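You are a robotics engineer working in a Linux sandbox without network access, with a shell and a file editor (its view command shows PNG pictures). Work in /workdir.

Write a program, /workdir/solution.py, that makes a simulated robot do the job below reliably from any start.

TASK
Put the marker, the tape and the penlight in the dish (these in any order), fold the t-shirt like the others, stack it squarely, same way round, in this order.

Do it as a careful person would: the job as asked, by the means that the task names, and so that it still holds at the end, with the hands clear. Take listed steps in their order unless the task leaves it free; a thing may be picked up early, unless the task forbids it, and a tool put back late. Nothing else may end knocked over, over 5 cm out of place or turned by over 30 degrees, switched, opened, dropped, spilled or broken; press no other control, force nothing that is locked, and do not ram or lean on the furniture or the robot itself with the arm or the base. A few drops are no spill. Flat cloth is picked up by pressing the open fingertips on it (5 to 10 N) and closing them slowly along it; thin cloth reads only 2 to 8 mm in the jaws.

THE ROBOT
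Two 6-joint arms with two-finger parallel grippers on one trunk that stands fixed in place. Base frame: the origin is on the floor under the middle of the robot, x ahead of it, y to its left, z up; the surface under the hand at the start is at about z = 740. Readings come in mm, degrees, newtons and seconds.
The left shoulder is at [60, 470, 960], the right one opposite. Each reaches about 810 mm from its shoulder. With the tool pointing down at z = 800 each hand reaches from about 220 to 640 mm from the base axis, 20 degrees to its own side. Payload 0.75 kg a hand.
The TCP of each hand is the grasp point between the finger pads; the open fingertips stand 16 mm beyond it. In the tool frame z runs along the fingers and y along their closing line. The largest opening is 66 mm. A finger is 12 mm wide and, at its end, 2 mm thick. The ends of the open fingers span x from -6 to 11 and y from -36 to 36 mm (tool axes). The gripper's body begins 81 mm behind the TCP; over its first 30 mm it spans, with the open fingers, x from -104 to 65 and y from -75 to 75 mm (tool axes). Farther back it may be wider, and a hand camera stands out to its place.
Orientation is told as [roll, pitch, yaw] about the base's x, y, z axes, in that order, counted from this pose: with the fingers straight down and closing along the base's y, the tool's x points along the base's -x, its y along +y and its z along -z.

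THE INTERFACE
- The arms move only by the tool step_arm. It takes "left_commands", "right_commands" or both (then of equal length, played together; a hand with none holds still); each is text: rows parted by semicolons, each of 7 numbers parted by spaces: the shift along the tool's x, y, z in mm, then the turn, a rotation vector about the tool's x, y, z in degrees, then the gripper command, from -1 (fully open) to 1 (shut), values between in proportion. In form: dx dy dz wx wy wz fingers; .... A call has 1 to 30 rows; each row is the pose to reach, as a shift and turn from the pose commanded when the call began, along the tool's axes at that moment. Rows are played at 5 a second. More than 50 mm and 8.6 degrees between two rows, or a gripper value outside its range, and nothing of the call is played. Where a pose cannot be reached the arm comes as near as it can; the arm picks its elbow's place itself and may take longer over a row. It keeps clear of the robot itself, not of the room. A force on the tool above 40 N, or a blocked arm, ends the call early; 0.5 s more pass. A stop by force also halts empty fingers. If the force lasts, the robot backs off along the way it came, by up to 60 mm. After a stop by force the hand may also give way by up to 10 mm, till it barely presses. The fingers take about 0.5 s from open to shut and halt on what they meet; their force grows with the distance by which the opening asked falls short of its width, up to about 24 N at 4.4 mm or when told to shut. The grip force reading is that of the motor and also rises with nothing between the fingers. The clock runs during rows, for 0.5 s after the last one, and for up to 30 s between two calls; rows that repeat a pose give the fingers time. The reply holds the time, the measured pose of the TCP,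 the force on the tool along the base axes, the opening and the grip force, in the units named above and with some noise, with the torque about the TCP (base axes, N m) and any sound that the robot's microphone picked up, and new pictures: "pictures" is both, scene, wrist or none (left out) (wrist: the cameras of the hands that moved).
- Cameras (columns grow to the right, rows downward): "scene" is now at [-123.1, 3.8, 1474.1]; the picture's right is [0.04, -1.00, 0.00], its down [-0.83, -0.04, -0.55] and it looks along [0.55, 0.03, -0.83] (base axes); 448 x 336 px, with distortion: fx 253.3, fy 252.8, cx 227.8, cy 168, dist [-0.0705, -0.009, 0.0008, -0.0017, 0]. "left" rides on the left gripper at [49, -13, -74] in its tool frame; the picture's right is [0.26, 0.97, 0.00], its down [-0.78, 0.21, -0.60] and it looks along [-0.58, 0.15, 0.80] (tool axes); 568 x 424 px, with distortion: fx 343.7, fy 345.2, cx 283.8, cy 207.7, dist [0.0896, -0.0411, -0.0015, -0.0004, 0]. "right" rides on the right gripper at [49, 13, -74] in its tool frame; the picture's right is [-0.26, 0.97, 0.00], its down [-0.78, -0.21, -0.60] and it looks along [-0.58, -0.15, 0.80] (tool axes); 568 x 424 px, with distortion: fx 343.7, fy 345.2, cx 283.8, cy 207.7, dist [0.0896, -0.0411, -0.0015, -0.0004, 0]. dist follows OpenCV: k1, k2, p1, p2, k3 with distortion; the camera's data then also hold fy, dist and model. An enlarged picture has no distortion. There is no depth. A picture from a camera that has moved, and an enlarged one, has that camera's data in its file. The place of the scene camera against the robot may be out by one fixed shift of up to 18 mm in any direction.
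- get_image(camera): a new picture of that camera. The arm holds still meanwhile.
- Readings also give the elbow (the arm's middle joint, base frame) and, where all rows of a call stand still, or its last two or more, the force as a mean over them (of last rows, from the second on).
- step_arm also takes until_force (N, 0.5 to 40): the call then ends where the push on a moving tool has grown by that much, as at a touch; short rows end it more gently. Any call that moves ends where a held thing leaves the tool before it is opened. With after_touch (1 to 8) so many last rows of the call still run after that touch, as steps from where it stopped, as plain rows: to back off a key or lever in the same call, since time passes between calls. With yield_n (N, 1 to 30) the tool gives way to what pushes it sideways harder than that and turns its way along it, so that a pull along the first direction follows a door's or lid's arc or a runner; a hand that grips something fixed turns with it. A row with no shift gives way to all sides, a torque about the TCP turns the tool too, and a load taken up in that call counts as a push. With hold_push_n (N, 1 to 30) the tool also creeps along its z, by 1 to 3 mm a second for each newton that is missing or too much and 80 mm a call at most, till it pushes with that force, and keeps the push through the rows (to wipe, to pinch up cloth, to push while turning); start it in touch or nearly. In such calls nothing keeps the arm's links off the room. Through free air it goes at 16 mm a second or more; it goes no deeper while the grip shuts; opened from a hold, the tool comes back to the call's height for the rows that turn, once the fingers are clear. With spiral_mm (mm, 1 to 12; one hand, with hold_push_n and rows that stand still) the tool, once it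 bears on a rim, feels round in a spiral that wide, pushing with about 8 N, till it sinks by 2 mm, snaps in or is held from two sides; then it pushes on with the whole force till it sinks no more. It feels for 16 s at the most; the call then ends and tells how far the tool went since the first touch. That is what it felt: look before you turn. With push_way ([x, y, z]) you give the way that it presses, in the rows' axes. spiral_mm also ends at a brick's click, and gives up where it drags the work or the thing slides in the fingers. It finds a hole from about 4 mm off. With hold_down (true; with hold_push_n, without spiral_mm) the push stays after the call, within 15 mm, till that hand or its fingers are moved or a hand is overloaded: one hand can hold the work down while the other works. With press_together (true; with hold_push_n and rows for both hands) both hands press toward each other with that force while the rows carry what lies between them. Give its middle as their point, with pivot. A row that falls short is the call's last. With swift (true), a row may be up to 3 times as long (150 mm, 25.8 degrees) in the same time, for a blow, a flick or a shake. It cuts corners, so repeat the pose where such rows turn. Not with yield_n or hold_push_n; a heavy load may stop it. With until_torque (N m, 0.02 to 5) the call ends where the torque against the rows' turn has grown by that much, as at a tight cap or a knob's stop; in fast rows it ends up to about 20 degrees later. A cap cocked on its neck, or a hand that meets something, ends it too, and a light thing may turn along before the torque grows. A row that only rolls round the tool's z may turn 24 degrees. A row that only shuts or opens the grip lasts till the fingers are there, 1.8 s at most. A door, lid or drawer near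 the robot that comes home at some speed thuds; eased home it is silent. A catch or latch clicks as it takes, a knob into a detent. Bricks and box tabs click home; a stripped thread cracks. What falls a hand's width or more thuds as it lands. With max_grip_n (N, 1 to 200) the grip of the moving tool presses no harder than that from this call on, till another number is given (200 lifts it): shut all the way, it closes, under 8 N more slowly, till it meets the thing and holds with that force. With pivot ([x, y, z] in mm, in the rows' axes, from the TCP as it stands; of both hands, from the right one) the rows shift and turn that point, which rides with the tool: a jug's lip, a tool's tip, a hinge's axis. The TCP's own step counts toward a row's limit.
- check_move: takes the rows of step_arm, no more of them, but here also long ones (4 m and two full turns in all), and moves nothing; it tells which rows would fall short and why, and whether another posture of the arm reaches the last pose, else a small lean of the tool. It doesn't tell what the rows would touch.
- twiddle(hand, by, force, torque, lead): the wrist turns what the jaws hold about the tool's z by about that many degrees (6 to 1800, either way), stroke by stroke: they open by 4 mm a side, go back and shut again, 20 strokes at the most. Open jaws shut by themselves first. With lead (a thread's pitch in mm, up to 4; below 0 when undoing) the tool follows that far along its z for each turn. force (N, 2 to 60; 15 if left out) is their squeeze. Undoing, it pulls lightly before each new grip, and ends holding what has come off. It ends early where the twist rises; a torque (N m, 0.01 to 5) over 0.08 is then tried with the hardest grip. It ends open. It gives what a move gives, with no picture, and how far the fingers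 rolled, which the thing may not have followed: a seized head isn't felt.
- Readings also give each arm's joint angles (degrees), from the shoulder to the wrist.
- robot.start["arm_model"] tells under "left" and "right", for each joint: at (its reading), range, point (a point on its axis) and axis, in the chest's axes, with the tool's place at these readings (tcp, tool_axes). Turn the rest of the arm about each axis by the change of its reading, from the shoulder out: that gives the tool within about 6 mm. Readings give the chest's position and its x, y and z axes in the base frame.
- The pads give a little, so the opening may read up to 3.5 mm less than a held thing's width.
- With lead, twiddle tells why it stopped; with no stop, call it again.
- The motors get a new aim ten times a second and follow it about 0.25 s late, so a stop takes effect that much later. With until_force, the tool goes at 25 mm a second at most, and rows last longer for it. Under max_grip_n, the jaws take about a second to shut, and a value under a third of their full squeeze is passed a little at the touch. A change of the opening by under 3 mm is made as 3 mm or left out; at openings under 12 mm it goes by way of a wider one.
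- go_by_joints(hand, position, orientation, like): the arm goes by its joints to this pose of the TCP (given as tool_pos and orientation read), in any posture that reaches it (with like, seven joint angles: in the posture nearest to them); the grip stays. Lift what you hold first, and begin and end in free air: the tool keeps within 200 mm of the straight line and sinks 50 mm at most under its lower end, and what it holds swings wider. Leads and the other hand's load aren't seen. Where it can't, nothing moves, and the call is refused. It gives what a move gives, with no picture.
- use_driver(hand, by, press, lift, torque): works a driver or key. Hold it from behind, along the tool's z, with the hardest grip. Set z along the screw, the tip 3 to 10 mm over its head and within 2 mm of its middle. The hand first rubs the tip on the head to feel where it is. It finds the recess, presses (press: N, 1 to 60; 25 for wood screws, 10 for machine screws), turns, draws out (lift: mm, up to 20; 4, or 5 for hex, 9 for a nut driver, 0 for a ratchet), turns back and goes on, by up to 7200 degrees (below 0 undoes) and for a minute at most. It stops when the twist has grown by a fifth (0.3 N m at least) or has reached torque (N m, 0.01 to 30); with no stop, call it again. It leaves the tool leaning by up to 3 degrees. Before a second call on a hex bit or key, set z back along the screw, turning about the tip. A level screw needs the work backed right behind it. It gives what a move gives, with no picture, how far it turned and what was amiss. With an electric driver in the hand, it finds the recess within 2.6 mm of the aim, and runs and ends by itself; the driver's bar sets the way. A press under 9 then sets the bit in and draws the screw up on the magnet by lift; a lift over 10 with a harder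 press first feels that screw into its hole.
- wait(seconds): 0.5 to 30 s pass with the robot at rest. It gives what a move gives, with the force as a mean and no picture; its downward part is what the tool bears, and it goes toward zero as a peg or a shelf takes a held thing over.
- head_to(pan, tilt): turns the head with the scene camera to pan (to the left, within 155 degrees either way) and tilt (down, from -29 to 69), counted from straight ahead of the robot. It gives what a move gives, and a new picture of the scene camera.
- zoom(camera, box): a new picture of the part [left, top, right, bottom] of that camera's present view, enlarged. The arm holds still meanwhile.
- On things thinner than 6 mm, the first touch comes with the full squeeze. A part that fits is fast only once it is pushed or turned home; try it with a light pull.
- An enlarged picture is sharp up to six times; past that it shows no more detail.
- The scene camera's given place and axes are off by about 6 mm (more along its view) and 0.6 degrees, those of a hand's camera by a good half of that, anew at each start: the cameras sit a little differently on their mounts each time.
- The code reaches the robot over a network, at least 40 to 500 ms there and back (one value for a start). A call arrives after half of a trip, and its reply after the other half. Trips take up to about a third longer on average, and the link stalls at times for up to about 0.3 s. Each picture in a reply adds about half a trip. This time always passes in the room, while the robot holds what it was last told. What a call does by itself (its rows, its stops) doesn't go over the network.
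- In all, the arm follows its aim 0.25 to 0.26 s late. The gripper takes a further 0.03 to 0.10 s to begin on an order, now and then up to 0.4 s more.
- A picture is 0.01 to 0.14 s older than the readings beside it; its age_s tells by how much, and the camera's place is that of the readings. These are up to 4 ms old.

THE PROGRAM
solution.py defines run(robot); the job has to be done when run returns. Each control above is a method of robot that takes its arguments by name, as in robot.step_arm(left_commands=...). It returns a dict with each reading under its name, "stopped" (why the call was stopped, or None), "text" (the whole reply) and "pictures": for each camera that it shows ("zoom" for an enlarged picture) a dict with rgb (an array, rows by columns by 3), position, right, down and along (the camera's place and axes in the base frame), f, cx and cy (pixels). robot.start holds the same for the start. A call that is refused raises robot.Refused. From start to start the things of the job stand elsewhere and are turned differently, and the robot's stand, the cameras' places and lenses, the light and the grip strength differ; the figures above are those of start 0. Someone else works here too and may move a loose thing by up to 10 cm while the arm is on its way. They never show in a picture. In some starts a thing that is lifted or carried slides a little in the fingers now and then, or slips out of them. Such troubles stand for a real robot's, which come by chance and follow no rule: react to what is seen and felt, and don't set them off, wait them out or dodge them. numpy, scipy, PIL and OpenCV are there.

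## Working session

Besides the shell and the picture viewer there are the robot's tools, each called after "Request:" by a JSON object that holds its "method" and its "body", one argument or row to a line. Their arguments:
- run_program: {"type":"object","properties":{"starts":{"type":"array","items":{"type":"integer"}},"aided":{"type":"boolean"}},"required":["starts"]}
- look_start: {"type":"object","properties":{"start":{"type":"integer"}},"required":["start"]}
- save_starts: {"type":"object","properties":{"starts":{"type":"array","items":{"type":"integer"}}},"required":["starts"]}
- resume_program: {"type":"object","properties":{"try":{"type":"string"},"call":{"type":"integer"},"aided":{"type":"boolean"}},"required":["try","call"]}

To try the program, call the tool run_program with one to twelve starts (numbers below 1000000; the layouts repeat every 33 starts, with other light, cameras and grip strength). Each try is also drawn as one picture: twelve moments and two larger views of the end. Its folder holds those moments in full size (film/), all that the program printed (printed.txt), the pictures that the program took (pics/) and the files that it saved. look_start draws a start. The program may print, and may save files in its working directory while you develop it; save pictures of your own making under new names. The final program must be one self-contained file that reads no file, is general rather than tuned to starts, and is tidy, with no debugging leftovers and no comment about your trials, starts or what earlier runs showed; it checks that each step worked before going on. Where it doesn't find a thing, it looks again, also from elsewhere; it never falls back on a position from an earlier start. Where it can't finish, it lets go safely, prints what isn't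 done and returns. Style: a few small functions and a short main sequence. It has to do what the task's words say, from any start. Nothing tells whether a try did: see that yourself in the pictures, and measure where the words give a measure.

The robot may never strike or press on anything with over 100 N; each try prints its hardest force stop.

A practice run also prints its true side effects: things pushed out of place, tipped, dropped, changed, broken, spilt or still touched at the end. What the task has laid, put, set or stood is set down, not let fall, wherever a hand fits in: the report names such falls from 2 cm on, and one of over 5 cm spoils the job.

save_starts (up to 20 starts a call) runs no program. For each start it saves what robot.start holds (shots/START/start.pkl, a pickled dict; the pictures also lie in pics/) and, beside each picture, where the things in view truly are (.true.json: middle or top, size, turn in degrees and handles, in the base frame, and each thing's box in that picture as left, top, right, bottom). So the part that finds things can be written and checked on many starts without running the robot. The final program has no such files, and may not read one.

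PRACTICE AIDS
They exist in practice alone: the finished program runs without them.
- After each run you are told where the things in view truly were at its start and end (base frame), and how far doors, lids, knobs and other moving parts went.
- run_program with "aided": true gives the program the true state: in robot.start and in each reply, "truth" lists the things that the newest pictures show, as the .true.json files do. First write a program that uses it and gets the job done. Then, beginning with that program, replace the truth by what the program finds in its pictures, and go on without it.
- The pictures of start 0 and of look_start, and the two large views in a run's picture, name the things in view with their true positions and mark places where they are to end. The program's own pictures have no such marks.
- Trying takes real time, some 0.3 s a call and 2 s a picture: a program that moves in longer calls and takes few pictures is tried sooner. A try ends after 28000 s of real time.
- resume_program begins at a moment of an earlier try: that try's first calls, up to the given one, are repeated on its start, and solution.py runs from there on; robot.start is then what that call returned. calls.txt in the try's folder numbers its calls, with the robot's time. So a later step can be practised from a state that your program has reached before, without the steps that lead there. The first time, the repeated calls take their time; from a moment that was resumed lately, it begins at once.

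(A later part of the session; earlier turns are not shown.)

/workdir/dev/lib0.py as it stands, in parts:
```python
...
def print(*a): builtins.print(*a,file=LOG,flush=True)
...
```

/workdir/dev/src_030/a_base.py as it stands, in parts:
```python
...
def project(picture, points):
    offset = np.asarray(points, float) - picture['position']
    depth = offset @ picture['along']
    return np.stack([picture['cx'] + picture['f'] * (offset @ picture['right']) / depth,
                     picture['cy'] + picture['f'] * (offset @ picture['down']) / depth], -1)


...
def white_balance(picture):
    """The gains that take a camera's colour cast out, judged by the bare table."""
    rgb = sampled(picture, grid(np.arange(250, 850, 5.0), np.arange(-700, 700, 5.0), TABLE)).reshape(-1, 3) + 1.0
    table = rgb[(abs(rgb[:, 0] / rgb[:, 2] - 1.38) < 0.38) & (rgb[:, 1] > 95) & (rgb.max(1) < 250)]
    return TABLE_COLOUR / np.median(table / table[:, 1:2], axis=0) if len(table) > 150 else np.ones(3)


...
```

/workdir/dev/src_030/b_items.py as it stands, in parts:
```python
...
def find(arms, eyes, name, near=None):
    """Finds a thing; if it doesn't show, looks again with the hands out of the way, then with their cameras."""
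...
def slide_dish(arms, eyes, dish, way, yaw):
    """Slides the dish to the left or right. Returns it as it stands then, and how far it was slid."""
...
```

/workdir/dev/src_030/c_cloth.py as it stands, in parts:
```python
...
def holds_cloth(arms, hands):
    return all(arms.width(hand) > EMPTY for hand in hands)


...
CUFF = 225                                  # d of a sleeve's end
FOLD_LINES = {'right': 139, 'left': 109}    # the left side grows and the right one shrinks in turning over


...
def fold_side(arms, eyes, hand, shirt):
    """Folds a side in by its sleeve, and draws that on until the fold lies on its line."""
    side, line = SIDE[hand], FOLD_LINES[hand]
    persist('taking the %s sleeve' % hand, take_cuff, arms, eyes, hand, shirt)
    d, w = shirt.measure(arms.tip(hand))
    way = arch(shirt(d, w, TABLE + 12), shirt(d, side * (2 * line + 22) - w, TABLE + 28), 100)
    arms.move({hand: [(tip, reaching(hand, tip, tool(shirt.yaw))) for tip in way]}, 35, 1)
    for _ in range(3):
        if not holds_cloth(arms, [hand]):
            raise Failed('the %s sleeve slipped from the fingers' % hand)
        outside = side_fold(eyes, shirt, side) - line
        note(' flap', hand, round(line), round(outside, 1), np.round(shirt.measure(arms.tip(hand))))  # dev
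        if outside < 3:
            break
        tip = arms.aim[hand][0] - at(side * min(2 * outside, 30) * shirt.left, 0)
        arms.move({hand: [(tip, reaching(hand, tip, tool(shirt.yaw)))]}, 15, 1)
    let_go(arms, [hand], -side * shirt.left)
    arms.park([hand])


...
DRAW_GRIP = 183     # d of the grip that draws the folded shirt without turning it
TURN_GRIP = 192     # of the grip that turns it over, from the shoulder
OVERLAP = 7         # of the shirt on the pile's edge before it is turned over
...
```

```bash
cd /workdir/dev; cat src/b_items.py; cat src/d_main.py; cat build.sh var.py
```

```text
# ---------------------------------------------------------------- the dish and the small things

def find(arms, eyes, name, near=None):
    """Finds a thing; if it doesn't show, looks again with the hands out of the way, then with their cameras."""
    thing = spot_thing(eyes.look(at(near, TABLE), 170), name) if near is not None else None
    if not thing:
        arms.park()
        thing = eyes.search(name, near)
        if globals().get('BLIND') and near is None and name in SLOTS: thing = None  # dev
    for hand, side in SIDE.items():
        if not thing:
            arms.move({hand: [(at((300, 270 * side), 1050), tool(0, 15, 180), OPEN)]}, hold=2)
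            thing = spot_thing(eyes.from_hand(hand), name)
            pic = eyes.from_hand(hand); keep('above_' + name, pic)  # dev
            note('from above', hand, name, thing, TRUTH.get(name, {}).get('centre'))  # dev
            arms.park([hand])
    if globals().get('BLIND') and not thing: thing = eyes.search(name, near)  # dev
    if not thing:
        raise Failed('the %s is nowhere to be seen' % name)
    return thing


def dish_axes(dish):
    """The bearing of the dish's length, and unit vectors along it and to its left."""
    yaw = nearest_turn(dish.yaw, 0)
    return yaw, heading(yaw), heading(yaw + 90)


def dish_stays(eyes, dish):
    """Whether the dish, though the hand may hide a part of it, is not seen to have been moved."""
    picture = eyes.look(at(dish.centre, TABLE), 190)
    _, along, across = dish_axes(dish)
    for outline in coloured(picture, 'dish')[:1]:
        reach = abs((on_plane(picture, outline, TABLE + 15) - dish.centre) @ np.c_[along, across]).max(0)
        keep('stays', picture); note(' stays', np.round(reach - np.array(SIZES['dish'][:2]) / 2))  # dev
        return all(reach < np.array(SIZES['dish'][:2]) / 2 + 26)
    return False


def push_dish(arms, eyes, dish, goal):
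    """One stroke of the open fingertips against the dish's left wall. Returns whether it was made."""
    (yaw, _, across), (goal_yaw, _, goal_across) = dish_axes(dish), dish_axes(goal)
    contact, slack = (56, -25) if goal.centre[1] > dish.centre[1] else (80, 25)
    start, end = dish.centre + (contact + slack) * across, goal.centre + contact * goal_across
    axes = level('left', at(start, TABLE), yaw + 90)
    arms.move({'left': [(at(start, 850), axes, OPEN), (at(start, 795),)]})
    ready = dish_stays(eyes, dish)
    if ready:
        arms.approach({'left': at(start, TABLE + 14)})
        ready = arms.tip('left')[2] < TABLE + 24 and dish_stays(eyes, dish)
    if ready:
        end = arms.aim['left'][0] + at(end - start, 0)
        arms.move({'left': [(end, turned(axes, goal_yaw - yaw)), (end + at(slack / 2 * goal_across, 0),)]}, 20)
    arms.shift(['left'], (0, 0, 130))
    return ready


def slide_dish(arms, eyes, dish, way, yaw):
    """Slides the dish to the left or right. Returns it as it stands then, and how far it was slid."""
    slid = np.zeros(2)
    for _ in range(4):
        if abs((way - slid)[1]) < 18:
            break
        goal = Thing(dish.centre + way - slid, yaw)
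        pushed = push_dish(arms, eyes, dish, goal)
        before, dish = dish, find(arms, eyes, 'dish', (goal if pushed else dish).centre)
        slid += pushed * (dish.centre - before.centre)
        note('dish', np.round(dish.centre), round(dish_axes(dish)[0]), round(nearest_turn(yaw, 0)), np.round(way), np.round(slid), TRUTH.get('dish', {}).get('centre'))  # dev
    if abs((way - slid)[1]) > 30:
        raise Failed('the dish could not be slid')
    return dish, slid


@contextmanager
def dish_aside(arms, eyes, least_y):
    """Keeps the dish at least so far to the left, and in the end slides it back."""
    home = find(arms, eyes, 'dish')
    dish, slid = slide_dish(arms, eyes, home, np.array([0, max(least_y - home.centre[1], 0)]), home.yaw)
    try:
        yield dish
    except (Failed, arms.robot.Refused):
        arms.leave_off()
        raise
    finally:
        slide_dish(arms, eyes, find(arms, eyes, 'dish', dish.centre), -slid, home.yaw)
        arms.park()


def holds(arms, hand):
    return arms.width(hand) > 11


def jaw_side(axes):
    """The level direction along the jaws' faces."""
    return heading(bearing(axes[:, 0]))


def jaw_middle(picture, tip, axes):
    """Where a hand's camera, which sits a little off its given place, sees the middle of the open jaws."""
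    across = np.arange(-45, 45.1, 0.5)
    rgb = sampled(picture, tip + grid(np.arange(-8, 16, 0.5), across, 0) @ axes.T)
    value = rgb.max(2)
    fingers = patches((value < 0.6 * np.median(value)) & (value < 1.5 * rgb[..., 0] + 3))[:2]
    if len(fingers) < 2:
        return tip
    first, second = sorted((across[finger[:, 0, 0]] for finger in fingers), key=np.mean)
    return tip + np.clip((first.max() + second.min()) / 2, -6, 6) * axes[:, 1]


def off_centre(arms, eyes, hand, name, thing, base):
    """How far the hand's own camera sees the thing to one side of where it was thought to be."""
    picture = eyes.from_hand(hand)
    keep('hand_' + name, picture)  # dev
    error = jaw_middle(picture, arms.tip(hand), arms.axes(hand)) - arms.tip(hand)
    note(' jaws', np.round(error, 1))  # dev
    axes = Frame(thing.centre + error[:2], thing.yaw)
    for outline in coloured(picture, name)[:1]:
        d, w = axes.measure(on_plane(picture, outline, base + 0.8 * thing.height))
        w = w[abs(d) < 24]
        if len(w) and abs(np.ptp(w) - (sum(SIZES[name][1:]) - thing.height)) < 9:
            return np.clip((w.min() + w.max()) / 2, -14, 14) * axes.left
    return np.zeros(2)


def cloth_moved(before, after, centre):
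    """Whether the creases around a point have changed from one picture to the other."""
    span = np.arange(-130, 130, 2.0)
    views = [sampled(picture, at(centre, 0) + grid(span, span, TABLE + 5)).astype(np.float32) + 1 for picture in (before, after)]
    cloth = np.all([(rgb[..., 0] < 0.78 * rgb[..., 2]) & (rgb[..., 2] > 50) for rgb in views], 0)
    cloth = cv2.erode(cloth.astype(np.uint8), np.ones((15, 15), np.uint8)) > 0
    creases = [(cv2.GaussianBlur(shade, (0, 0), 1.5) - cv2.GaussianBlur(shade, (0, 0), 4))[cloth]
               for shade in (np.log(rgb[..., 2]) for rgb in views)]
    note(' likeness', cloth.sum(), cloth.sum() > 1000 and round(np.corrcoef(creases)[0, 1], 2))  # dev
    return cloth.sum() > 1000 and np.corrcoef(creases)[0, 1] < 0.7


def hover_over(arms, eyes, hand, name, thing, base, opening):
    """Brings the open hand over a thing and looks at it again. Returns the thing as it lies now, if it shows."""
    period = 90 if name == 'tape' else 180
    thing = thing._replace(yaw=nearest_turn(thing.yaw, 100, period))
    for _ in range(3):
        axes = level(hand, at(thing.centre, base), thing.yaw)
        arms.move({hand: [(at(thing.centre, base + 125), axes, opening), (at(thing.centre, base + 105),)]})
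        seen = spot_thing(eyes.look(at(thing.centre, base), 150), name, base) or spot_thing(eyes.from_hand(hand), name, base)
        if globals().get('BLIND'): pic = eyes.from_hand(hand); keep('hover_' + name, pic); note(' wrist sees', spot_thing(pic, name, base))  # dev
        note('pick', hand, name, np.round(thing.centre), round(thing.yaw), seen and (np.round(seen.centre), round(seen.yaw), seen.height), {k: TRUTH.get(name, {}).get(k) for k in ('centre', 'yaw')}); keep('pick_' + name, eyes.last)  # dev
        if not seen:
            return None
        turn = nearest_turn(seen.yaw - thing.yaw, 0, period)
        moved = np.linalg.norm(seen.centre - thing.centre)
        thing = Thing(seen.centre, thing.yaw + turn, seen.height)
        if moved < 15 and abs(turn) < 8:
            break
    return thing


def straddle(arms, eyes, hand, name, thing, base):
    """Centres the open fingers just over a thing by the hand's own camera. Returns the place."""
    axes = level(hand, at(thing.centre, base), thing.yaw)
    height = base + thing.height + 9 + lowest(axes, arms.aim[hand][2])
    arms.move({hand: [(at(thing.centre, height + 45), axes), (at(thing.centre, height + 6),)]}, 25, 1)
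    arms.settle(hand, at(thing.centre, height))
    for _ in range(2):
        aside = off_centre(arms, eyes, hand, name, thing, base)
        note(' aside', np.round(aside, 1), np.round(arms.tip(hand) - at(thing.centre, height), 1))  # dev
        thing = thing._replace(centre=thing.centre + aside)
        arms.settle(hand, at(thing.centre, height))
        if np.linalg.norm(aside) < 4:
            break
    return thing.centre


def pick(arms, eyes, hand, name, thing, base):
    """Takes a thing from above: lower after a miss, higher and elsewhere if cloth came with it. Returns the hold."""
    length, width, height = SIZES[name]
    opening, along, above = min(width + 19, OPEN), 0, 1 + (height - 19) / 2
    for _ in range(4):
        thing = hover_over(arms, eyes, hand, name, thing, base, opening)
        if not thing:
            break
        before, offset = eyes.look(at(thing.centre, base), 150), along * heading(thing.yaw)
        place = straddle(arms, eyes, hand, name, thing._replace(centre=thing.centre + offset), base)
        axes = arms.aim[hand][1]
        goal = at(place, base + above + lowest(axes, opening))
        short = arms.lower(hand, goal)
        note(' down', (along, above), np.round(arms.tip(hand) - goal, 1))  # dev
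        if short < 8:
            arms.grip([hand], SHUT)
            lifted = holds(arms, hand) and arms.shift([hand], (0, 0, 50), step=30) and holds(arms, hand)
            snagged = lifted and cloth_moved(before, eyes.look(at(thing.centre, base), 150), thing.centre)
            keep('lifted_' + name, eyes.last); note(' lifted', bool(lifted and not snagged), arms.width(hand))  # dev
            if not lifted:
                above = max(above - 3, -3)
            elif snagged:
                arms.approach({hand: goal})
                along, above = math.copysign(0.3 * (length - width), -along), above + 3
            else:
                return Hold(offset @ jaw_side(axes), max(above + short, 2))
            arms.grip([hand], opening)
        arms.shift([hand], (0, 0, 95))
    return None


def carry(arms, hand, hold, place, yaw):
    """Carries the held thing low over the table. Returns whether it arrived."""
    axes = level(hand, at(place, TABLE), yaw)
    way = {hand: [(at(place + hold.along * jaw_side(axes), TABLE + 54 + hold.height), axes)]}
    if not arms.move(way, 35, 1) and holds(arms, hand):
        arms.shift([hand], (0, 0, 30))
        arms.move(way, 35, 1)
    return holds(arms, hand)


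def set_down(arms, hand, hold, entry, place, base):
    """Lowers the held thing at `entry`, leads it to `place` and lets go of it there as it touches."""
    axes, width = arms.aim[hand][1], arms.width(hand)
    floor = base + hold.height + lowest(axes, width)
    for point, height in ((entry, 32), (entry, 10), (place, 10)):
        arms.approach({hand: at(point + hold.along * jaw_side(axes), floor + height)})
    arms.feel({hand: (0, 0, np.clip(floor - arms.tip(hand)[2], -40, -1))}, 12)
    note(' set', np.round(place), np.round(arms.tip(hand) - at(place, floor), 1), arms.width(hand))  # dev
    arms.grip([hand], min(width + 13, OPEN))
    arms.shift([hand], (0, 0, 35), step=18)


def bring_to_dish(arms, eyes, name, hold, dish):
    """Sets the thing that the left hand holds in its place in the dish, wherever that stands by then."""
    for _ in range(3):
        dish = spot_thing(eyes.look(at(dish.centre, TABLE), 230), 'dish', tolerance=0.4) or dish
        yaw, along, across = dish_axes(dish)
        entry, place = (dish.centre + a * along + b * across for a, b in SLOTS[name])
        if not carry(arms, 'left', hold, entry, yaw):
            return
        if dish_stays(eyes, dish):
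            break
        carry(arms, 'left', hold, dish.centre + (230, 0), yaw)
    set_down(arms, 'left', hold, entry, place, TABLE + 4)


def in_dish(picture, name, dish):
    """Whether a good part of the thing shows within the dish's walls, and none of it outside."""
    _, along, across = dish_axes(dish)
    length, width, height = SIZES[name]
    for outline in coloured(picture, name):
        for top in (0.8 * height, 0.8 * width):
            points = on_plane(picture, outline, TABLE + 4 + top)
            inside = abs((points - dish.centre) @ np.c_[along, across]) < np.array(SIZES['dish'][:2]) / 2 + 4
            if cv2.contourArea(cv2.convexHull(points)) > 0.3 * length * width and inside.all():
                return True
    return False


def put_in_dish(arms, eyes, name, thing, dish, relay):
    """Only the left hand reaches the dish: the right one passes things by way of the relay spot."""
    base = TABLE
    for _ in range(7):
        hand = 'left' if thing.centre[1] > -115 else 'right'
        near = thing.centre
        hold = pick(arms, eyes, hand, name, thing, base)
        if hold:
            base = TABLE + 5
            if hand == 'left':
                bring_to_dish(arms, eyes, name, hold, dish)
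            elif carry(arms, hand, hold, relay.centre, relay.yaw):
                set_down(arms, hand, hold, relay.centre, relay.centre, base)
            near = arms.tip(hand)[:2]
            arms.shift([hand], (0, 0, 85))
        if hand == 'right':
            arms.move({hand: [(at((380, -420), 960), tool(0))]})
        dish = find(arms, eyes, 'dish', dish.centre)
        if in_dish(eyes.look(at(dish.centre, TABLE), 130), name, dish):
            keep('in_' + name, eyes.last)  # dev
            return dish
        thing = find(arms, eyes, name, near)
    raise Failed('the %s could not be put in the dish' % name)


def relay_spot(picture):
    """The smoothest place that both hands reach, and the bearing of the cloth's folds there."""
    points = grid(np.arange(200, 560, 2.0), np.arange(-180, 180, 2.0), TABLE + 5)
    x, y = points[..., 0], points[..., 1]
    grey = cv2.cvtColor(sampled(picture, points), cv2.COLOR_RGB2GRAY)
    dx, dy = np.gradient(cv2.GaussianBlur(np.log(grey + 5.0), (0, 0), 1.5))
    roughness = cv2.GaussianBlur(np.hypot(dx, dy), (0, 0), 9)
    shared = (x > 285) & (np.hypot(x - 60, abs(y) + 470) < ARM_LENGTH + 10)
    best = np.unravel_index(np.argmin(np.where(shared, roughness, np.inf)), x.shape)
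    around = np.hypot(x - x[best] - 30, y - y[best]) < 70
    across = bearing((np.sum((dx * dx - dy * dy)[around]), np.sum(2 * (dx * dy)[around]))) / 2
    return Thing(np.array([x[best] - 5, y[best]]), across + 90)


def fill_dish(arms, eyes, dish):
    things = {name: find(arms, eyes, name) for name in SLOTS}
    relay = relay_spot(eyes.look((380, 0, TABLE), 200))
    for name, thing in things.items():
        dish = put_in_dish(arms, eyes, name, thing, dish, relay)
    arms.park()
    note('items done', arms.reply['t'], joints(arms))  # dev


def check_dish(arms, eyes):
    dish = find(arms, eyes, 'dish')
    picture = eyes.look(at(dish.centre, TABLE), 130)
    keep('rawdish', picture)  # dev
    for name in SLOTS:
        if not in_dish(picture, name, dish):
            raise Failed('the %s does not show in the dish' % name)


# ---------------------------------------------------------------- the job

def run(robot):
    variant(robot)  # dev
    arms, eyes = Arms(robot), Eyes(robot)
    undone = ['filling the dish', 'folding the t-shirt', 'stacking it squarely', 'putting the full dish back']
    try:
        eyes.calibrate(arms)
        pile = survey_pile(arms, eyes)
        with dish_aside(arms, eyes, folding_place(pile)(0, 462)[1]) as dish:
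            fill_dish(arms, eyes, dish)
            undone.pop(0)
            if globals().get('ITEMS_ONLY'): raise Failed('items only')  # dev
            shirt = fold_shirt(arms, eyes, pile)
            undone.pop(0)
            stack_shirt(arms, eyes, shirt, pile)
            undone.pop(0)
        check_dish(arms, eyes)
        print('The job is done.')
        note('done', arms.reply['t'])  # dev
    except (Failed, robot.Refused) as failure:
        print('Stopped, as %s. Not made sure of: %s.' % (failure, ', '.join(undone)))
        note('FAILED', failure, undone)  # dev
#!/bin/bash
cd /workdir/dev
cat src/dev_head.py ids.py var.py src/a_base.py src/b_items.py src/c_cloth.py src/d_main.py > ../solution.py
python3 -c "import ast;ast.parse(open('../solution.py').read())" && (python3 -m pyflakes ../solution.py 2>/dev/null; echo built)
A=dict(TURN_GRIP=184); VAR={s:A for s in (34,1073,1007,1046,1003,1010)}
```

```bash
cd /workdir; ls runs | grep 030; grep -n -E "pick|lifted|likeness|down|aside" runs/030_start1008/log.txt | cut -c1-220 | head -80; for s in 1046 1010; do echo == $s; grep -n -B4 -A4 STOP runs/030_start$s/log.txt | cut -c1-260 | grep -v -E "pick|aside|jaws" | head -60; done
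```

```text
030_start1002
030_start1003
030_start1004
030_start1007
030_start1008
030_start1010
030_start1022
030_start1030
030_start1046
030_start1061
030_start1073
030_start34
10:[  59] pick left penlight [559. 400.] 80 (array([559., 399.]), 80, 19) {'centre': [560.0, 404.0, 749.0], 'yaw': 80.0}
12:[  64]  aside [ 2.5 -0.5] [ 0.3 -2.3  0.7]
13:[  69]  down (0, 1.0) [ 1.6 -0.1  0.7]
14:[  73]  likeness 610 False
15:[  73]  lifted True 29.1
18:[  94] pick right tape [ 472. -298.] 99 (array([ 470., -298.]), 98, 26) {'centre': [471.0, -299.0, 753.0], 'yaw': -82.0}
20:[  99]  aside [2.8 0.4] [-0.1 -0.3  0.8]
21:[ 103]  down (0, 4.5) [1.3 1.3 1.4]
22:[ 108]  likeness 2385 0.99
23:[ 108]  lifted True 51.3
25:[ 150] pick left tape [315. -68.] 105 (array([312., -68.]), 17, 26) {'centre': [313.0, -70.0, 756.0], 'yaw': -74.0}
27:[ 156]  aside [-2.9 -0.9] [-0.5  0.1  0.1]
28:[ 177]  down (0, 4.5) [ 0.5 -0.5 -0.1]
29:[ 196]  likeness 2436 0.98
30:[ 196]  lifted True 51.3
33:[ 221] pick right marker [ 336. -313.] 158 (array([ 336., -313.]), 158, 20) {'centre': [337.0, -314.0, 751.0], 'yaw': -22.0}
35:[ 226]  aside [1.2 3. ] [ 1.5 -0.4  0.4]
36:[ 231]  down (0, 1.5) [-1.8 -0.3 -0.2]
37:[ 234]  likeness 1210 0.98
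38:[ 234]  lifted True 16.5
40:[ 265] pick left marker [315. -72.] 105 (array([311., -72.]), 105, 20) {'centre': [313.0, -72.0, 755.0], 'yaw': 105.0}
42:[ 274]  aside [-3.4 -0.9] [-0.8  0.9 -1.4]
43:[ 283]  down (0, 1.5) [ 0.3 -1.  -0.3]
44:[ 314]  likeness 1937 -0.15
45:[ 314]  lifted False 16.5
46:[ 326] pick left marker [311. -72.] 105 (array([312., -76.]), 105, 20) {'centre': [314.0, -76.0, 755.0], 'yaw': 105.0}
48:[ 334]  aside [-3.6 -0.9] [ 0.1  0.7 -0.7]
49:[ 338]  down (32.4, 4.5) [-0.6  1.4  0.4]
50:[ 356]  likeness 5190 0.57
51:[ 356]  lifted False 18.6
52:[ 369] pick left marker [312. -76.] 105 (array([314., -80.]), 105, 20) {'centre': [315.0, -80.0, 755.0], 'yaw': 106.0}
54:[ 378]  aside [-2.8 -0.8] [ 0.3  0.3 -2.6]
55:[ 383]  down (-32.4, 7.5) [-0.4 -0.  -0.8]
56:[ 404]  likeness 6489 0.63
57:[ 404]  lifted False 15.6
58:[ 417] pick left marker [314. -80.] 105 (array([313., -84.]), 105, 20) {'centre': [315.0, -84.0, 755.0], 'yaw': 105.0}
60:[ 425]  aside [-3.9 -1. ] [-0.  -0.4  0.5]
62:[ 432]  aside [-0.1 -0. ] [ 0.9 -2.   5.4]
63:[ 436]  down (32.4, 10.5) [-0.6 -0.1 -1.2]
65:[ 452]  lifted False 0.0
66:[ 460] pick left marker [319. -82.] 104 (array([315., -82.]), 104, 20) {'centre': [317.0, -82.0, 754.0], 'yaw': 104.0}
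68:[ 469]  aside [-3.7 -0.9] [-0.7  0.4 -1.7]
69:[ 486]  down (0, 1.5) [-0.2 -0.2 -1.2]
70:[ 525]  likeness 5954 0.69
71:[ 525]  lifted False 16.5
72:[ 537] pick left marker [315. -82.] 104 (array([318., -86.]), 103, 20) {'centre': [320.0, -87.0, 754.0], 'yaw': 104.0}
74:[ 541]  aside [-3.2 -0.8] [-0.2 -1.  -0.3]
75:[ 549]  down (32.4, 4.5) [0.5 0.3 0.6]
76:[ 563]  likeness 5826 0.76
77:[ 563]  lifted True 18.6
== 1046
1-[   0] variant {'TURN_GRIP': 184}
2-[   2] gains {'scene': array([1.05, 1.  , 0.97]), 'right': array([1.02, 1.  , 0.99]), 'left': array([0.98, 1.  , 1.01])}
3-[  17] calib [ -1.  -24.   -9.    0.5  -0.2   0.2] [[0.0, -1.0], [-3.0, 1.0], [1.0, -1.0], [0.0, -1.0], [1.0, 0.0], [0.0, -0.0], [-2.0, 21.0], [0.0, -0.0]]
4:[  27] STOP 19.7 stopped in row 15 (right hand): the force on the tool changed by as much as was asked; the commanded pose now lies on the row's line, as far along as the tool got 17 [] {'right': (array([ 376., -584.,  745.]), array([ 5.,  2., 29.]))}
5-[  27] pile top 773.5675313696404
6-[  31] pile [ 561. -587.] 0.2 [353. 279. 774.]
7-[  38]  stays [7. 7.]
8-[  40]  stays [5. 7.]
--
21-[  92]  down (0, 4.5) [0.1 0.2 0.5]
22-[  95]  likeness 2118 0.97
23-[  95]  lifted True 44.6
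24:[  96] STOP 67.0 stopped in row 1 (right hand): the held thing left the tool; the commanded pose is now the measured one 12 [] {'right': (array([411.,  -2., 799.]), array([   7., -357.,  -18.]))}
28-[ 111]  down (0, 4.5) [-1.   0.5  0.4]
--
59-[ 445]  shirt [728. -54.] 8.9 506 72
60-[ 482]  press {'left': ([0.9, -2.5, 6.2], 20.4), 'right': ([1.8, 1.8, 6.7], 24.5)}
61-[ 544] freed {'own': [[271, -285, 742], [259, 174, 749], [569, 280, 747], [677, -393, 744]], 'nec': [725.0, -56.0, 742.0], 'top': 783.0, 'cor': [[560, 289, 745], [259, 174, 749], [271, -285, 742], [677, -393, 744]]} [[382, -586, 769, -89.0], [400, -593, 749
62-[ 544]  hem 69 {'left': array([272., 142., 740.]), 'right': array([ 280., -251.,  740.])} [[18, 2, 0, 105, 0, 73, -71], [18, 3, 0, 104, 0, 74, -71]]
63:[ 558] STOP 200.5 stopped in row 4 (right hand): the force on the tool passed its limit at 40 N (the readings are from after the stop); the commanded pose is now the measured one 4 [] {'left': (array([275., 146., 738.]), array([-2., -5.,  6.])), 'right': (a
64-[ 558]  press {'left': ([1.3, -1.8, 6.1], 3.4), 'right': ([0.5, 0.2, 5.5], 4.0)}
65-[ 592]  pinch {'left': 3.0, 'right': 2.6} t 202.8
66-[ 640]  neck 35 430 [594.0, -67.0, 742.0]
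67-[ 655]  neck -1 468.54853491852253 [558.0, -67.0, 742.0]
== 1010
1-[   0] variant {'TURN_GRIP': 184}
2-[   2] gains {'scene': array([1.  , 1.  , 0.99]), 'right': array([1., 1., 1.]), 'left': array([1.  , 1.  , 0.98])}
3-[  19] calib [-9.9 -7.7  0.8  0.2 -0.2  0.4] [[-1.0, -1.0], [-3.0, 1.0], [-3.0, -1.0], [2.0, -0.0], [-5.0, 0.0], [2.0, -0.0], [5.0, 4.0], [2.0, -0.0]]
4:[  30] STOP 21.1 stopped in row 14 (right hand): the force on the tool changed by as much as was asked; the commanded pose now lies on the row's line, as far along as the tool got 17 [] {'right': (array([ 375., -633.,  745.]), array([ 4.,  2., 30.]))}
5-[  30] pile top 774.8629248839976
6-[  33] pile [ 560. -635.] 0.3 [355. 279. 775.]
7-[  41]  stays [5. 9.]
8-[  43]  stays [4. 9.]
--
50-[ 326]  shirt [ 726. -102.] 9.1 506 74
51-[ 355]  press {'left': ([0.2, -2.8, 5.9], 14.3), 'right': ([0.4, -0.6, 4.9], 28.8)}
52-[ 419] freed {'own': [[271, -337, 742], [246, 115, 742], [569, 230, 747], [679, -448, 744]], 'nec': [723.0, -109.0, 742.0], 'top': 785.0, 'cor': [[560, 239, 745], [246, 115, 742], [271, -337, 742], [679, -448, 744]]} [[382, -636, 769, -89.0], [400, -643, 74
53-[ 419]  hem 66 {'left': array([265.,  88., 740.]), 'right': array([ 280., -305.,  740.])} [[18, 3, 0, 103, 0, 73, -71], [18, 2, 0, 104, 0, 74, -71]]
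54:[ 435] STOP 186.2 stopped in row 4 (right hand): the force on the tool passed its limit at 40 N (the readings are from after the stop); the commanded pose is now the measured one 4 [] {'left': (array([260.,  93., 732.]), array([ 6., -5., 10.])), 'right': (a
55-[ 435]  press {'left': ([1.2, -0.2, 4.5], 4.0), 'right': ([-0.3, 0.4, 3.6], 4.0)}
56-[ 484]  pinch {'left': 2.8, 'right': 2.5} t 188.9
57-[ 541]  neck 29 430 [585.0, -123.0, 742.0]
58-[ 558]  neck 6 462.75930622058075 [562.0, -124.0, 742.0]
```

```bash
cd /workdir; cat dev/sm.sh; for d in runs/030_* runs/024_*; do echo == $d; grep -E "^dish" $d/log.txt | cut -c1-150; done
```

```text
#!/bin/bash
# sm.sh RUN starts : one compact block per start
for s in ${2//,/ }; do echo -n "== $s: "; grep -E " flap | side | pull | packet| corner| held|FAILED" ../runs/$1_start$s/log.txt | grep -v "flap {" | grep -v STOP | cut -c8-150 | sed -e 's/ insets//; s/near,far//; s/, /,/g; s/  */ /g; s/\. / /g; s/\.\]/]/g; s/\[ /[/g; s/flap right/fr/; s/flap left/fl/; s/^ side -1/\n   R/; s/ side 1/ L/' | sed -E 's/(f[rl] [0-9]+ [-0-9.]+) \[.*/\1/' | tr '\n' '|' | sed 's/|   R/\n   R/g; s/||/|/g'; echo; done
== runs/030_start1002
== runs/030_start1003
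== runs/030_start1004
== runs/030_start1007
== runs/030_start1008
== runs/030_start1010
== runs/030_start1022
== runs/030_start1030
== runs/030_start1046
== runs/030_start1061
== runs/030_start1073
== runs/030_start34
== runs/024_start33
== runs/024_start34
== runs/024_start35
== runs/024_start36
== runs/024_start37
== runs/024_start38
== runs/024_start39
== runs/024_start40
== runs/024_start41
== runs/024_start42
== runs/024_start43
== runs/024_start44
```

```bash
cd /workdir; for d in runs/030_* runs/024_*; do echo == $d; grep -E "\] dish " $d/log.txt | cut -c8-150; done
```

```text
== runs/030_start1002
dish [337. 441.] -7 -3 [ 0. 76.] [-3. 73.] [333.0, 439.0, 755.0]
dish [333. 382.] -7 -3 [  3. -73.] [ -3. -66.] [331.0, 379.0, 755.0]
== runs/030_start1003
dish [349. 448.] 2 2 [ 0. 60.] [-1. 62.] [348.0, 441.0, 755.0]
dish [346. 413.] 4 2 [  1. -62.] [  1. -47.] [345.0, 406.0, 755.0]
== runs/030_start1004
dish [308. 435.] 3 6 [ 0. 96.] [-7. 85.] [309.0, 437.0, 755.0]
dish [305. 351.] 3 6 [  7. -85.] [ -1. -82.] [306.0, 353.0, 755.0]
== runs/030_start1007
dish [306. 395.] 5 1 [  0. 127.] [  2. 125.] [306.0, 389.0, 755.0]
dish [302. 291.] 6 1 [  -2. -125.] [   0. -114.] [303.0, 287.0, 755.0]
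== runs/030_start1008
dish [347. 430.] -6 -6 [ 0. 97.] [-0. 84.] [347.0, 435.0, 755.0]
dish [347. 348.] -7 -6 [  0. -84.] [ -4. -79.] [347.0, 352.0, 755.0]
== runs/030_start1010
dish [306. 335.] -19 -18 [ 0. 63.] [ 4. 50.] [307.0, 337.0, 755.0]
dish [294. 285.] -18 -18 [ -4. -50.] [ -8. -48.] [294.0, 288.0, 755.0]
== runs/030_start1022
dish [351. 451.] 1 -4 [ 0. 84.] [ 4. 88.] [351.0, 441.0, 755.0]
dish [345. 401.] 2 -4 [ -4. -88.] [  1. -72.] [346.0, 391.0, 755.0]
== runs/030_start1030
dish [296. 443.] 5 6 [ 0. 71.] [-5. 69.] [293.0, 438.0, 755.0]
dish [300. 397.] 5 6 [  5. -69.] [  3. -58.] [298.0, 392.0, 755.0]
== runs/030_start1046
dish [294. 385.] 2 4 [ 0. 60.] [-2. 50.] [290.0, 387.0, 755.0]
dish [297. 345.] 1 4 [  2. -50.] [ -1. -45.] [295.0, 347.0, 755.0]
== runs/030_start1061
dish [313. 391.] 10 6 [  0. 125.] [ -4. 119.] [314.0, 392.0, 755.0]
dish [317. 285.] 9 6 [   4. -119.] [   6. -111.] [318.0, 285.0, 755.0]
== runs/030_start1073
dish [306. 393.] 6 1 [  0. 129.] [  1. 125.] [307.0, 390.0, 755.0]
dish [305. 281.] 6 1 [  -1. -125.] [   0. -117.] [306.0, 280.0, 755.0]
== runs/030_start34
dish [310. 388.] 0 -1 [ 0. 86.] [-1. 79.] [310.0, 387.0, 755.0]
dish [307. 319.] 0 -1 [  1. -79.] [ -0. -74.] [307.0, 319.0, 755.0]
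== runs/024_start33
dish [311. 387.] -14 -15 [ 0. 93.] [ 1. 84.] [318.0, 387.0, 755.0]
dish [308. 313.] -13 -15 [ -1. -84.] [ -4. -76.] [312.0, 313.0, 755.0]
== runs/024_start34
dish [308. 410.] -1 -1 [  0. 106.] [  1. 100.] [309.0, 410.0, 755.0]
dish [306. 319.] 0 -1 [  -1. -100.] [ -0. -93.] [305.0, 319.0, 755.0]
== runs/024_start35
dish [404. 390.] 11 15 [  0. 105.] [ -9. 102.] [405.0, 389.0, 755.0]
dish [406. 305.] 13 15 [   9. -102.] [  5. -93.] [407.0, 303.0, 755.0]
== runs/024_start36
dish [414. 389.] 14 12 [ 0. 79.] [-3. 71.] [414.0, 393.0, 755.0]
dish [417. 324.] 13 12 [  3. -71.] [  6. -67.] [418.0, 328.0, 755.0]
== runs/024_start37
dish [352. 386.] 1 3 [ 0. 99.] [-4. 91.] [354.0, 388.0, 755.0]
dish [349. 304.] 1 3 [  4. -91.] [ -2. -87.] [351.0, 306.0, 755.0]
== runs/024_start38
dish [313. 386.] 10 7 [  0. 128.] [ -1. 117.] [315.0, 390.0, 755.0]
dish [324. 279.] 10 7 [   1. -117.] [   8. -109.] [326.0, 282.0, 755.0]
== runs/024_start39
dish [312. 391.] 8 5 [  0. 119.] [ -4. 115.] [314.0, 390.0, 755.0]
dish [321. 294.] 9 5 [   4. -115.] [   8. -105.] [322.0, 292.0, 755.0]
== runs/024_start40
dish [297. 445.] 4 5 [ 0. 71.] [-3. 70.] [291.0, 439.0, 755.0]
dish [299. 398.] 5 5 [  3. -70.] [  1. -59.] [296.0, 393.0, 755.0]
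== runs/024_start41
dish [359. 384.] -8 -10 [  0. 123.] [  4. 111.] [360.0, 390.0, 755.0]
dish [353. 276.] -8 -10 [  -4. -111.] [  -6. -107.] [354.0, 281.0, 755.0]
== runs/024_start42
dish [317. 393.] -5 -8 [  0. 102.] [ 5. 98.] [320.0, 392.0, 755.0]
dish [315. 308.] -4 -8 [ -5. -98.] [ -2. -91.] [317.0, 307.0, 755.0]
== runs/024_start43
dish [305. 386.] -1 0 [ 0. 90.] [-4. 80.] [307.0, 389.0, 755.0]
dish [305. 307.] -1 0 [  4. -80.] [ -0. -76.] [306.0, 311.0, 755.0]
== runs/024_start44
dish [323. 393.] -14 -10 [  0. 115.] [ -0. 111.] [323.0, 388.0, 755.0]
dish [312. 300.] -13 -10 [   0. -111.] [  -9. -102.] [310.0, 296.0, 755.0]
```

```bash
cd /workdir/dev; ./sm.sh 030 34,1002,1003,1004,1007,1008,1010,1022,1030,1046,1061,1073
```

```text
== 34:  fr 139 -1.8| fl 109 -8.3| packet [101,100,97,-132,-138,-141] 233| corner [-8 357] 0|
   R [11,10,5,11,27] [-8 -9]| L [6,3,-6,-11,-24] [10 -7]| pull 314 28 -24 26 6| pull 60 12 6 18 8| held 5.0| held 3.6|
   R [-1,-3,22,-9,-4] [3 -2]| L [15,16,17,14,4] [-3 -14]|
== 1002:  fr 139 8.4| fr 139 -1.2| fl 109 -2.1| packet [109,114,112,-143,-141,-138] 246| corner [8 386] 16|
   R [10,12,3,12,45] [5 11]| L [-4,-3,-6,-6,-5] [-1 -4]| pull 321 51 -5 47 -7| pull 60 12 -4 18 9| held 3.8| held 8.0|
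   R [-2,-6,-3,-4,3] [-2 -1]| L [12,13,10,12,14] [-9 6]|
== 1003:  fr 139 3.9| fr 139 -0.5| fl 109 -1.1| packet [116,117,116,-141,-142,-144] 251| corner [-4 384] 4|
   R [11,10,7,10,25] [-5 -1]| L [-7,-9,-8,-11,-10] [-7 2]| pull 321 28 -10 24 3| pull 60 12 -7 18 8| held 6.4| held 4.4|
   R [1,-2,-1,-5,3] [0 -0]| L [1,2,2,-7,-8] [-11 -7]|
== 1004:  fr 139 9.0| fr 139 -0.2| fl 109 0.1| packet [115,112,109,-140,-144,-146] 249| corner [11 384] 19|
   R [30,12,7,11,12] [9 5]| L [-21,-22,-21,-17,-16] [-8 3]| pull 60 34 -22 30 8| held 4.9|
   R [3,-2,12,5,13] [10 -11]| L [-6,-6,-9,-13,-13] [0 -10]|
== 1007:  fr 139 3.8| fr 139 0.3| fl 109 -0.8| packet [113,111,109,-141,-144,-148] 248| corner [-6 382] 2|
   R [29,16,9,10,18] [-5 -1]| L [-18,-15,-17,-21,-29] [4 -7]| pull 319 21 -29 25 3| pull 60 34 -18 30 8| held 6.3| held 2.7|
   R [4,5,-1,-6,-2] [4 -8]| L [-6,-5,-5,-6,-8] [-6 -9]|
== 1008:  fr 139 11.0| fr 139 -0.4| fl 109 4.4| fl 109 1.2| packet [120,119,117,-138,-134,-134] 246| corner [11 389] 19|
   R [26,12,4,8,13] [6 4]| L [-19,-16,-15,-10,-11] [-1 3]| pull 60 30 -20 26 8| held 4.5|
   R [2,1,2,4,13] [6 -11]| L [-14,-9,-8,-8,-7] [1 -7]|
== 1010:  fr 139 3.3| fr 139 -0.6| fl 109 -12.0| packet [103,98,99,-137,-138,-141] 233| corner [-2 364] 6|
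   R [30,15,6,5,13] [-16 15]| L [-1,4,5,-2,-2] [-8 3]| pull 60 36 -1 32 13| held 3.6|
   R [2,1,-1,4,11] [-15 -0]| L [9,13,11,6,1] [-5 -6]|
== 1022:  fr 139 4.7| fr 139 -0.7| fl 109 -4.1| packet [110,112,113,-139,-143,-146] 247| corner [-16 373] -8|
   R [14,9,1,10,21] [-1 -11]| L [-8,-7,-6,-6,-8] [1 -7]| pull 320 23 -8 19 -1| pull 60 15 -8 18 8| held 5.9| held 3.6|
   R [13,6,5,0,-1] [0 -9]| L [-9,-5,-10,-11,-10] [-5 -12]|
== 1030:  fr 139 2.8| fl 109 -0.5| packet [115,115,116,-143,-140,-140] 248| corner [-5 383] 3|
   R [42,26,9,10,24] [-12 17]| L [-13,-15,-14,-12,-18] [-8 -2]| pull 316 25 -18 22 10| pull 60 49 -13 45 15| held 8.0| held 3.6|
   R [4,1,-2,-1,5] [-2 2]| L [-14,-6,-7,-6,-2] [-11 -6]|
== 1046:  fr 139 1.3| fl 109 0.6| packet [117,116,111,-143,-140,-136] 249| corner [-1 382] 7|
   R [47,25,4,3,14] [-14 20]| L [-6,-5,-4,-5,-6] [-9 2]| pull 60 55 -6 50 18| held 3.3|
   R [3,1,-2,3,11] [-11 3]| L [-7,-3,-3,0,-1] [-9 -4]|
== 1061:  fr 139 12.7| fr 139 -1.0| fl 109 2.2| packet [117,116,112,-143,-139,-138] 248| corner [5 386] 13|
   R [32,18,12,12,24] [-6 13]| L [-16,-17,-17,-9,-12] [-3 -5]| pull 318 26 -12 22 4| pull 60 33 -16 29 11| held 7.2| held 3.8|
   R [0,1,0,0,5] [-0 -6]| L [-11,-6,-8,2,-3] [-5 -8]|
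== 1073:  fr 139 1.9| fl 109 -2.6| packet [121,114,113,-141,-142,-141] 249| corner [1 387] 9|
   R [29,11,5,7,16] [-5 12]| L [-3,-7,-11,-10,-9] [-1 -8]| pull 317 17 -9 13 3| pull 60 33 -5 29 10| held 7.6| held 3.8|
   R [2,0,-2,-1,6] [-1 -8]| L [-5,-6,-6,-6,-6] [-2 -9]|
```

```bash
cd /workdir/dev; python3 - <<'E'
import re
def sub(f,a,b):
    s=open(f).read(); assert s.count(a)==1,(a,s.count(a)); open(f,'w').write(s.replace(a,b))
c='src/c_cloth.py'; b='src/b_items.py'
sub(c,"FOLD_LINES = {'right': 139, 'left': 109}    # the left side grows and the right one shrinks in turning over\n",
 "FOLD_LINES = {'right': 139, 'left': 108}    # the left side grows and the right one shrinks in turning over\nFOLD_SLACK = {'right': 22, 'left': 36}      # by which a sleeve is laid short at first\n")
sub(c,"side * (2 * line + 22) - w","side * (2 * line + FOLD_SLACK[hand]) - w")
sub(c,"""    for _ in range(3):
        if not holds_cloth(arms, [hand]):""","""    for _ in range(4):
        if not holds_cloth(arms, [hand]):""")
sub(c,"TURN_GRIP = 192 ","TURN_GRIP = 186 ")
sub(b,"else (80, 25)","else (74, 25)")
sub(b,"""        slide_dish(arms, eyes, find(arms, eyes, 'dish', dish.centre), -slid, home.yaw)
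""","""        now = find(arms, eyes, 'dish', dish.centre)
        nudged = np.linalg.norm(now.centre - dish.centre) < 35      # any farther, and someone else has moved it
        slide_dish(arms, eyes, now, nudged * (dish.centre - now.centre) - slid, home.yaw)
""")
E
echo "VAR={}" > var.py
cat > final.sh <<'E'
#!/bin/bash
cd /workdir/dev
cat src/a_base.py src/b_items.py src/c_cloth.py src/d_main.py | grep -v '# dev$' > ../solution.py
python3 -c "import ast;ast.parse(open('../solution.py').read())" && (python3 -m pyflakes ../solution.py; wc ../solution.py; grep -n -E "note\(|keep\(|state\(|TRUTH|globals|truth" ../solution.py; awk 'length>130' ../solution.py)
E
chmod +x final.sh; ./final.sh; cat mock.py | head -60; cat lp.py; cat fin.py
```

```text
 1197  7180 55968 ../solution.py
    return cv2.remap(cv2.GaussianBlur(picture['rgb'], (0, 0), 1), project(picture, points).astype(np.float32), None, cv2.INTER_LINEAR)
        self.gains = {camera: white_balance(picture) for camera, picture in {**robot.start['pictures'], 'scene': self.view}.items()}
import os,sys,pickle,numpy as np
os.makedirs('/tmp/mock',exist_ok=True); os.chdir('/tmp/mock')
src=open('/workdir/solution.py').read(); G={}; exec(src,G)
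from scipy.spatial.transform import Rotation as Rot
import inspect
R11='/workdir/runs/011_start0/'; D=pickle.load(open('/workdir/runs/012_start6/data.pkl','rb'))
class M:
    Refused=Exception
    def __init__(s,sid):
        s.start=pickle.load(open(f'/workdir/shots/{sid}/start.pkl','rb')); s.s=dict(s.start,stopped=None,text=''); s.n=0
    def get_image(s,camera): return {'pictures':{camera:D['scene']}}
    def head_to(s,**k): return {'pictures':{'scene':D['scene']}}
    def step_arm(s,until_force=None,hold_push_n=None,**k):
        s.s=dict(s.s); s.n+=1
        for key,t in k.items():
            h=key[:-9]; rows=np.array([[float(x) for x in r.split()] for r in t.split(';')]); assert len(rows)<=30
            a=np.vstack([np.zeros(7),rows]); assert np.linalg.norm(np.diff(a[:,:3],axis=0),axis=1).max()<=50,rows
            r=Rot.from_rotvec(a[:,3:6],degrees=True); assert np.degrees((r[:-1].inv()*r[1:]).magnitude()).max()<8.6
            R=Rot.from_euler('xyz',s.s[h+'_orientation'],degrees=True).as_matrix()@G['DOWN']
            p=np.array(s.s[h+'_tool_pos'])+R@rows[-1,:3]
            if until_force and len(k)==1: p[2]=793
            s.s[h+'_tool_pos']=p.tolist(); s.s[h+'_orientation']=Rot.from_matrix(R@r[-1].as_matrix()@G['DOWN']).as_euler('xyz',degrees=True).tolist(); s.s[h+'_width']=max(3,(1-rows[-1,6])*33)
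            s.s['t']+=len(rows)/5/len(k)+.3
        return s.s
    def zoom(s,camera,box):
        if camera!='scene':
            import glob; st=[f.function for f in inspect.stack()]
            return {'pictures':{'zoom':pickle.load(open(glob.glob('/workdir/runs/016_start9/*_w%s01.pkl'%('end' if 'square_corners' in st else 'dragged'))[0],'rb'))}}
        st=[f.function for f in inspect.stack()]; assert box[2]>box[0] and box[3]>box[1],box
        for f,p in (('survey_pile',D['R']),('free_hem',D['M']),('take_hem',D['M']),('draw_smooth','02_up2'),('spread_shirt','04_half'),('fold_hem','02_up2'),('fold_side','04_half'),('draw_to_pile','05_flap'),('fold_shirt','05_flap'),('turn_onto_pile','07_dragged'),('pile_state','08_end'),('square_corners','08_end')):
            if f in st: return {'pictures':{'zoom':pickle.load(open(R11+p+'.pkl','rb')) if isinstance(p,str) else p}}
        return {'pictures':{'zoom':pickle.load(open(R11+'04_half.pkl','rb')) if 'spread_shirt' in st else D['M']}}
G['Eyes'].calibrate=lambda *a:None
if os.environ.get('ITEMS'):
    m=M(0); a,e=G['Arms'](m),G['Eyes'](m); t=G['spot_thing'](D['M'],'marker'); G['spot_thing']=lambda *a,**k:t; G['holds']=lambda *a:True; G['find']=lambda *a:t
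    try: G['put_in_dish'](a,e,'marker',t,t,G['relay_spot'](D['M']))
    except G['Failed'] as f: print(f)
LF=G['left_fold']; G['left_fold']=lambda o,s,p:LF(o,s,p) if s.neck[1]>-200 else 240; G['free_hem']=lambda *a,**k:False; G['find']=lambda a,e,n,near=None:G['Thing'](np.array([300.,300] if near is None else near),0);  G['check_dish']=lambda *a:0; G['put_in_dish']=lambda a,e,n,t,d,r:d; G['pick']=lambda *a:False
G['spot_thing']=lambda *a,**k:None
G['folded_width']=lambda *a:250
G['dish_stays']=lambda *a:True
G['TRUTH']['work t-shirt']={'corners':[[526, -438, 793], [191, -448, 797], [193, -677, 777], [507, -723, 799]]}
for sid in map(int,sys.argv[1:]):
    m=M(sid); G['run'](m); print(sid,m.n,m.s['t'])
import json,numpy as np,cv2,os,glob
from PIL import Image
def loadG(path='/workdir/solution.py'):
    src=open(path).read(); cwd=os.getcwd(); os.makedirs('/tmp/mock',exist_ok=True); os.chdir('/tmp/mock'); G={}; exec(src,G); os.chdir(cwd); return G
def pic(f):
    j=json.load(open(f[:-4]+'.json')); j={k:(np.array(v,float) if isinstance(v,list) and k in('position','right','down','along') else v) for k,v in j.items()}
    j['rgb']=np.array(Image.open(f).convert('RGB')); return j
from row import *
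run=sys.argv[1]; ims=[]; w=int(sys.argv[4]) if len(sys.argv)>4 else 400
for s in sys.argv[2].split(','):
    f=sorted(glob.glob(f'../runs/{run}_start{s}/*_end?.pkl'),key=lambda f:f[-5])
    if not f: continue
    p=loadpic(f[-1]); ox,oy=OFF.get(int(s)%33,(0,0))
    im=ortho([p],z=795,xr=(160+ox,600+ox),yr=(-805+oy,-365+oy),res=440/w,grid=False)[:w,:w].copy()
    im=np.clip(im*(150/np.median(im[im[...,2]>im[...,0]*1.3][:,2])),0,255).astype(np.uint8)
    ims.append(label(im,s+' '+f[-1][-8:-4]))
sheet(ims,int(sys.argv[3]),'out/b.png')
python3.13: No module named pyflakes
```

```bash
cd /workdir/dev; python3 - <<'E'
def sub(f,a,b):
    s=open(f).read(); assert s.count(a)==1,(a,s.count(a)); open(f,'w').write(s.replace(a,b))
a='src/a_base.py'
sub(a,"""    return cv2.remap(cv2.GaussianBlur(picture['rgb'], (0, 0), 1), project(picture, points).astype(np.float32), None, cv2.INTER_LINEAR)
""","""    pixels = project(picture, points).astype(np.float32)
    return cv2.remap(cv2.GaussianBlur(picture['rgb'], (0, 0), 1), pixels, None, cv2.INTER_LINEAR)
""")
sub(a,"""        self.gains = {camera: white_balance(picture) for camera, picture in {**robot.start['pictures'], 'scene': self.view}.items()}
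""","""        pictures = {**robot.start['pictures'], 'scene': self.view}
        self.gains = {camera: white_balance(picture) for camera, picture in pictures.items()}
""")
E
cat > lint.py <<'E'
import ast,builtins,re,symtable
src=open('/workdir/solution.py').read(); t=ast.parse(src)
top=set()
for n in t.body:
    if isinstance(n,(ast.FunctionDef,ast.ClassDef)): top.add(n.name)
    elif isinstance(n,ast.Assign):
        for x in ast.walk(n):
            if isinstance(x,ast.Name) and isinstance(x.ctx,ast.Store): top.add(x.id)
    elif isinstance(n,(ast.Import,ast.ImportFrom)):
        for a in n.names: top.add(a.asname or a.name)
loads={x.id for x in ast.walk(t) if isinstance(x,ast.Name) and isinstance(x.ctx,ast.Load)}
attrs={x.attr for x in ast.walk(t) if isinstance(x,ast.Attribute)}
print('unused top',top-loads-{'run'})
for c in t.body:
    if isinstance(c,ast.ClassDef):
        print('unused methods',c.name,[m.name for m in c.body if isinstance(m,ast.FunctionDef) and m.name not in attrs and not m.name.startswith('__')])
def walk(s):
    for y in s.get_symbols():
        if y.is_global() and y.is_referenced() and y.get_name() not in top and not hasattr(builtins,y.get_name()): print('UNDEFINED',s.get_name(),y.get_name())
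    for c in s.get_children(): walk(c)
walk(symtable.symtable(src,'s','exec'))
for f in ast.walk(t):
    if isinstance(f,ast.FunctionDef):
        st={x.id for x in ast.walk(f) if isinstance(x,ast.Name) and isinstance(x.ctx,ast.Store)}|{a.arg for a in f.args.args}
        ld={x.id for x in ast.walk(f) if isinstance(x,ast.Name) and isinstance(x.ctx,ast.Load)}
        if st-ld-{'_','self'}: print('unused local',f.name,st-ld-{'_','self'})
E
sed -i 's/python3 -m pyflakes ..\/solution.py;/python3 lint.py;/' final.sh
./build.sh; python3 mock.py 2 | tail -3; ITEMS=1 python3 mock.py 2 | tail -3; ./final.sh; cp -r src src_031; cp ../solution.py sol_031.py
```

```text
built
Stopped, as an edge of the t-shirt lies 56 mm from the pile's. Not made sure of: stacking it squarely, putting the full dish back.
2 147 231.7000000000001
Stopped, as an edge of the t-shirt lies 56 mm from the pile's. Not made sure of: stacking it squarely, putting the full dish back.
2 147 231.7000000000001
unused top set()
unused methods Failed []
unused methods Frame []
unused methods Arms []
unused methods Eyes []
 1199  7186 56016 ../solution.py
```

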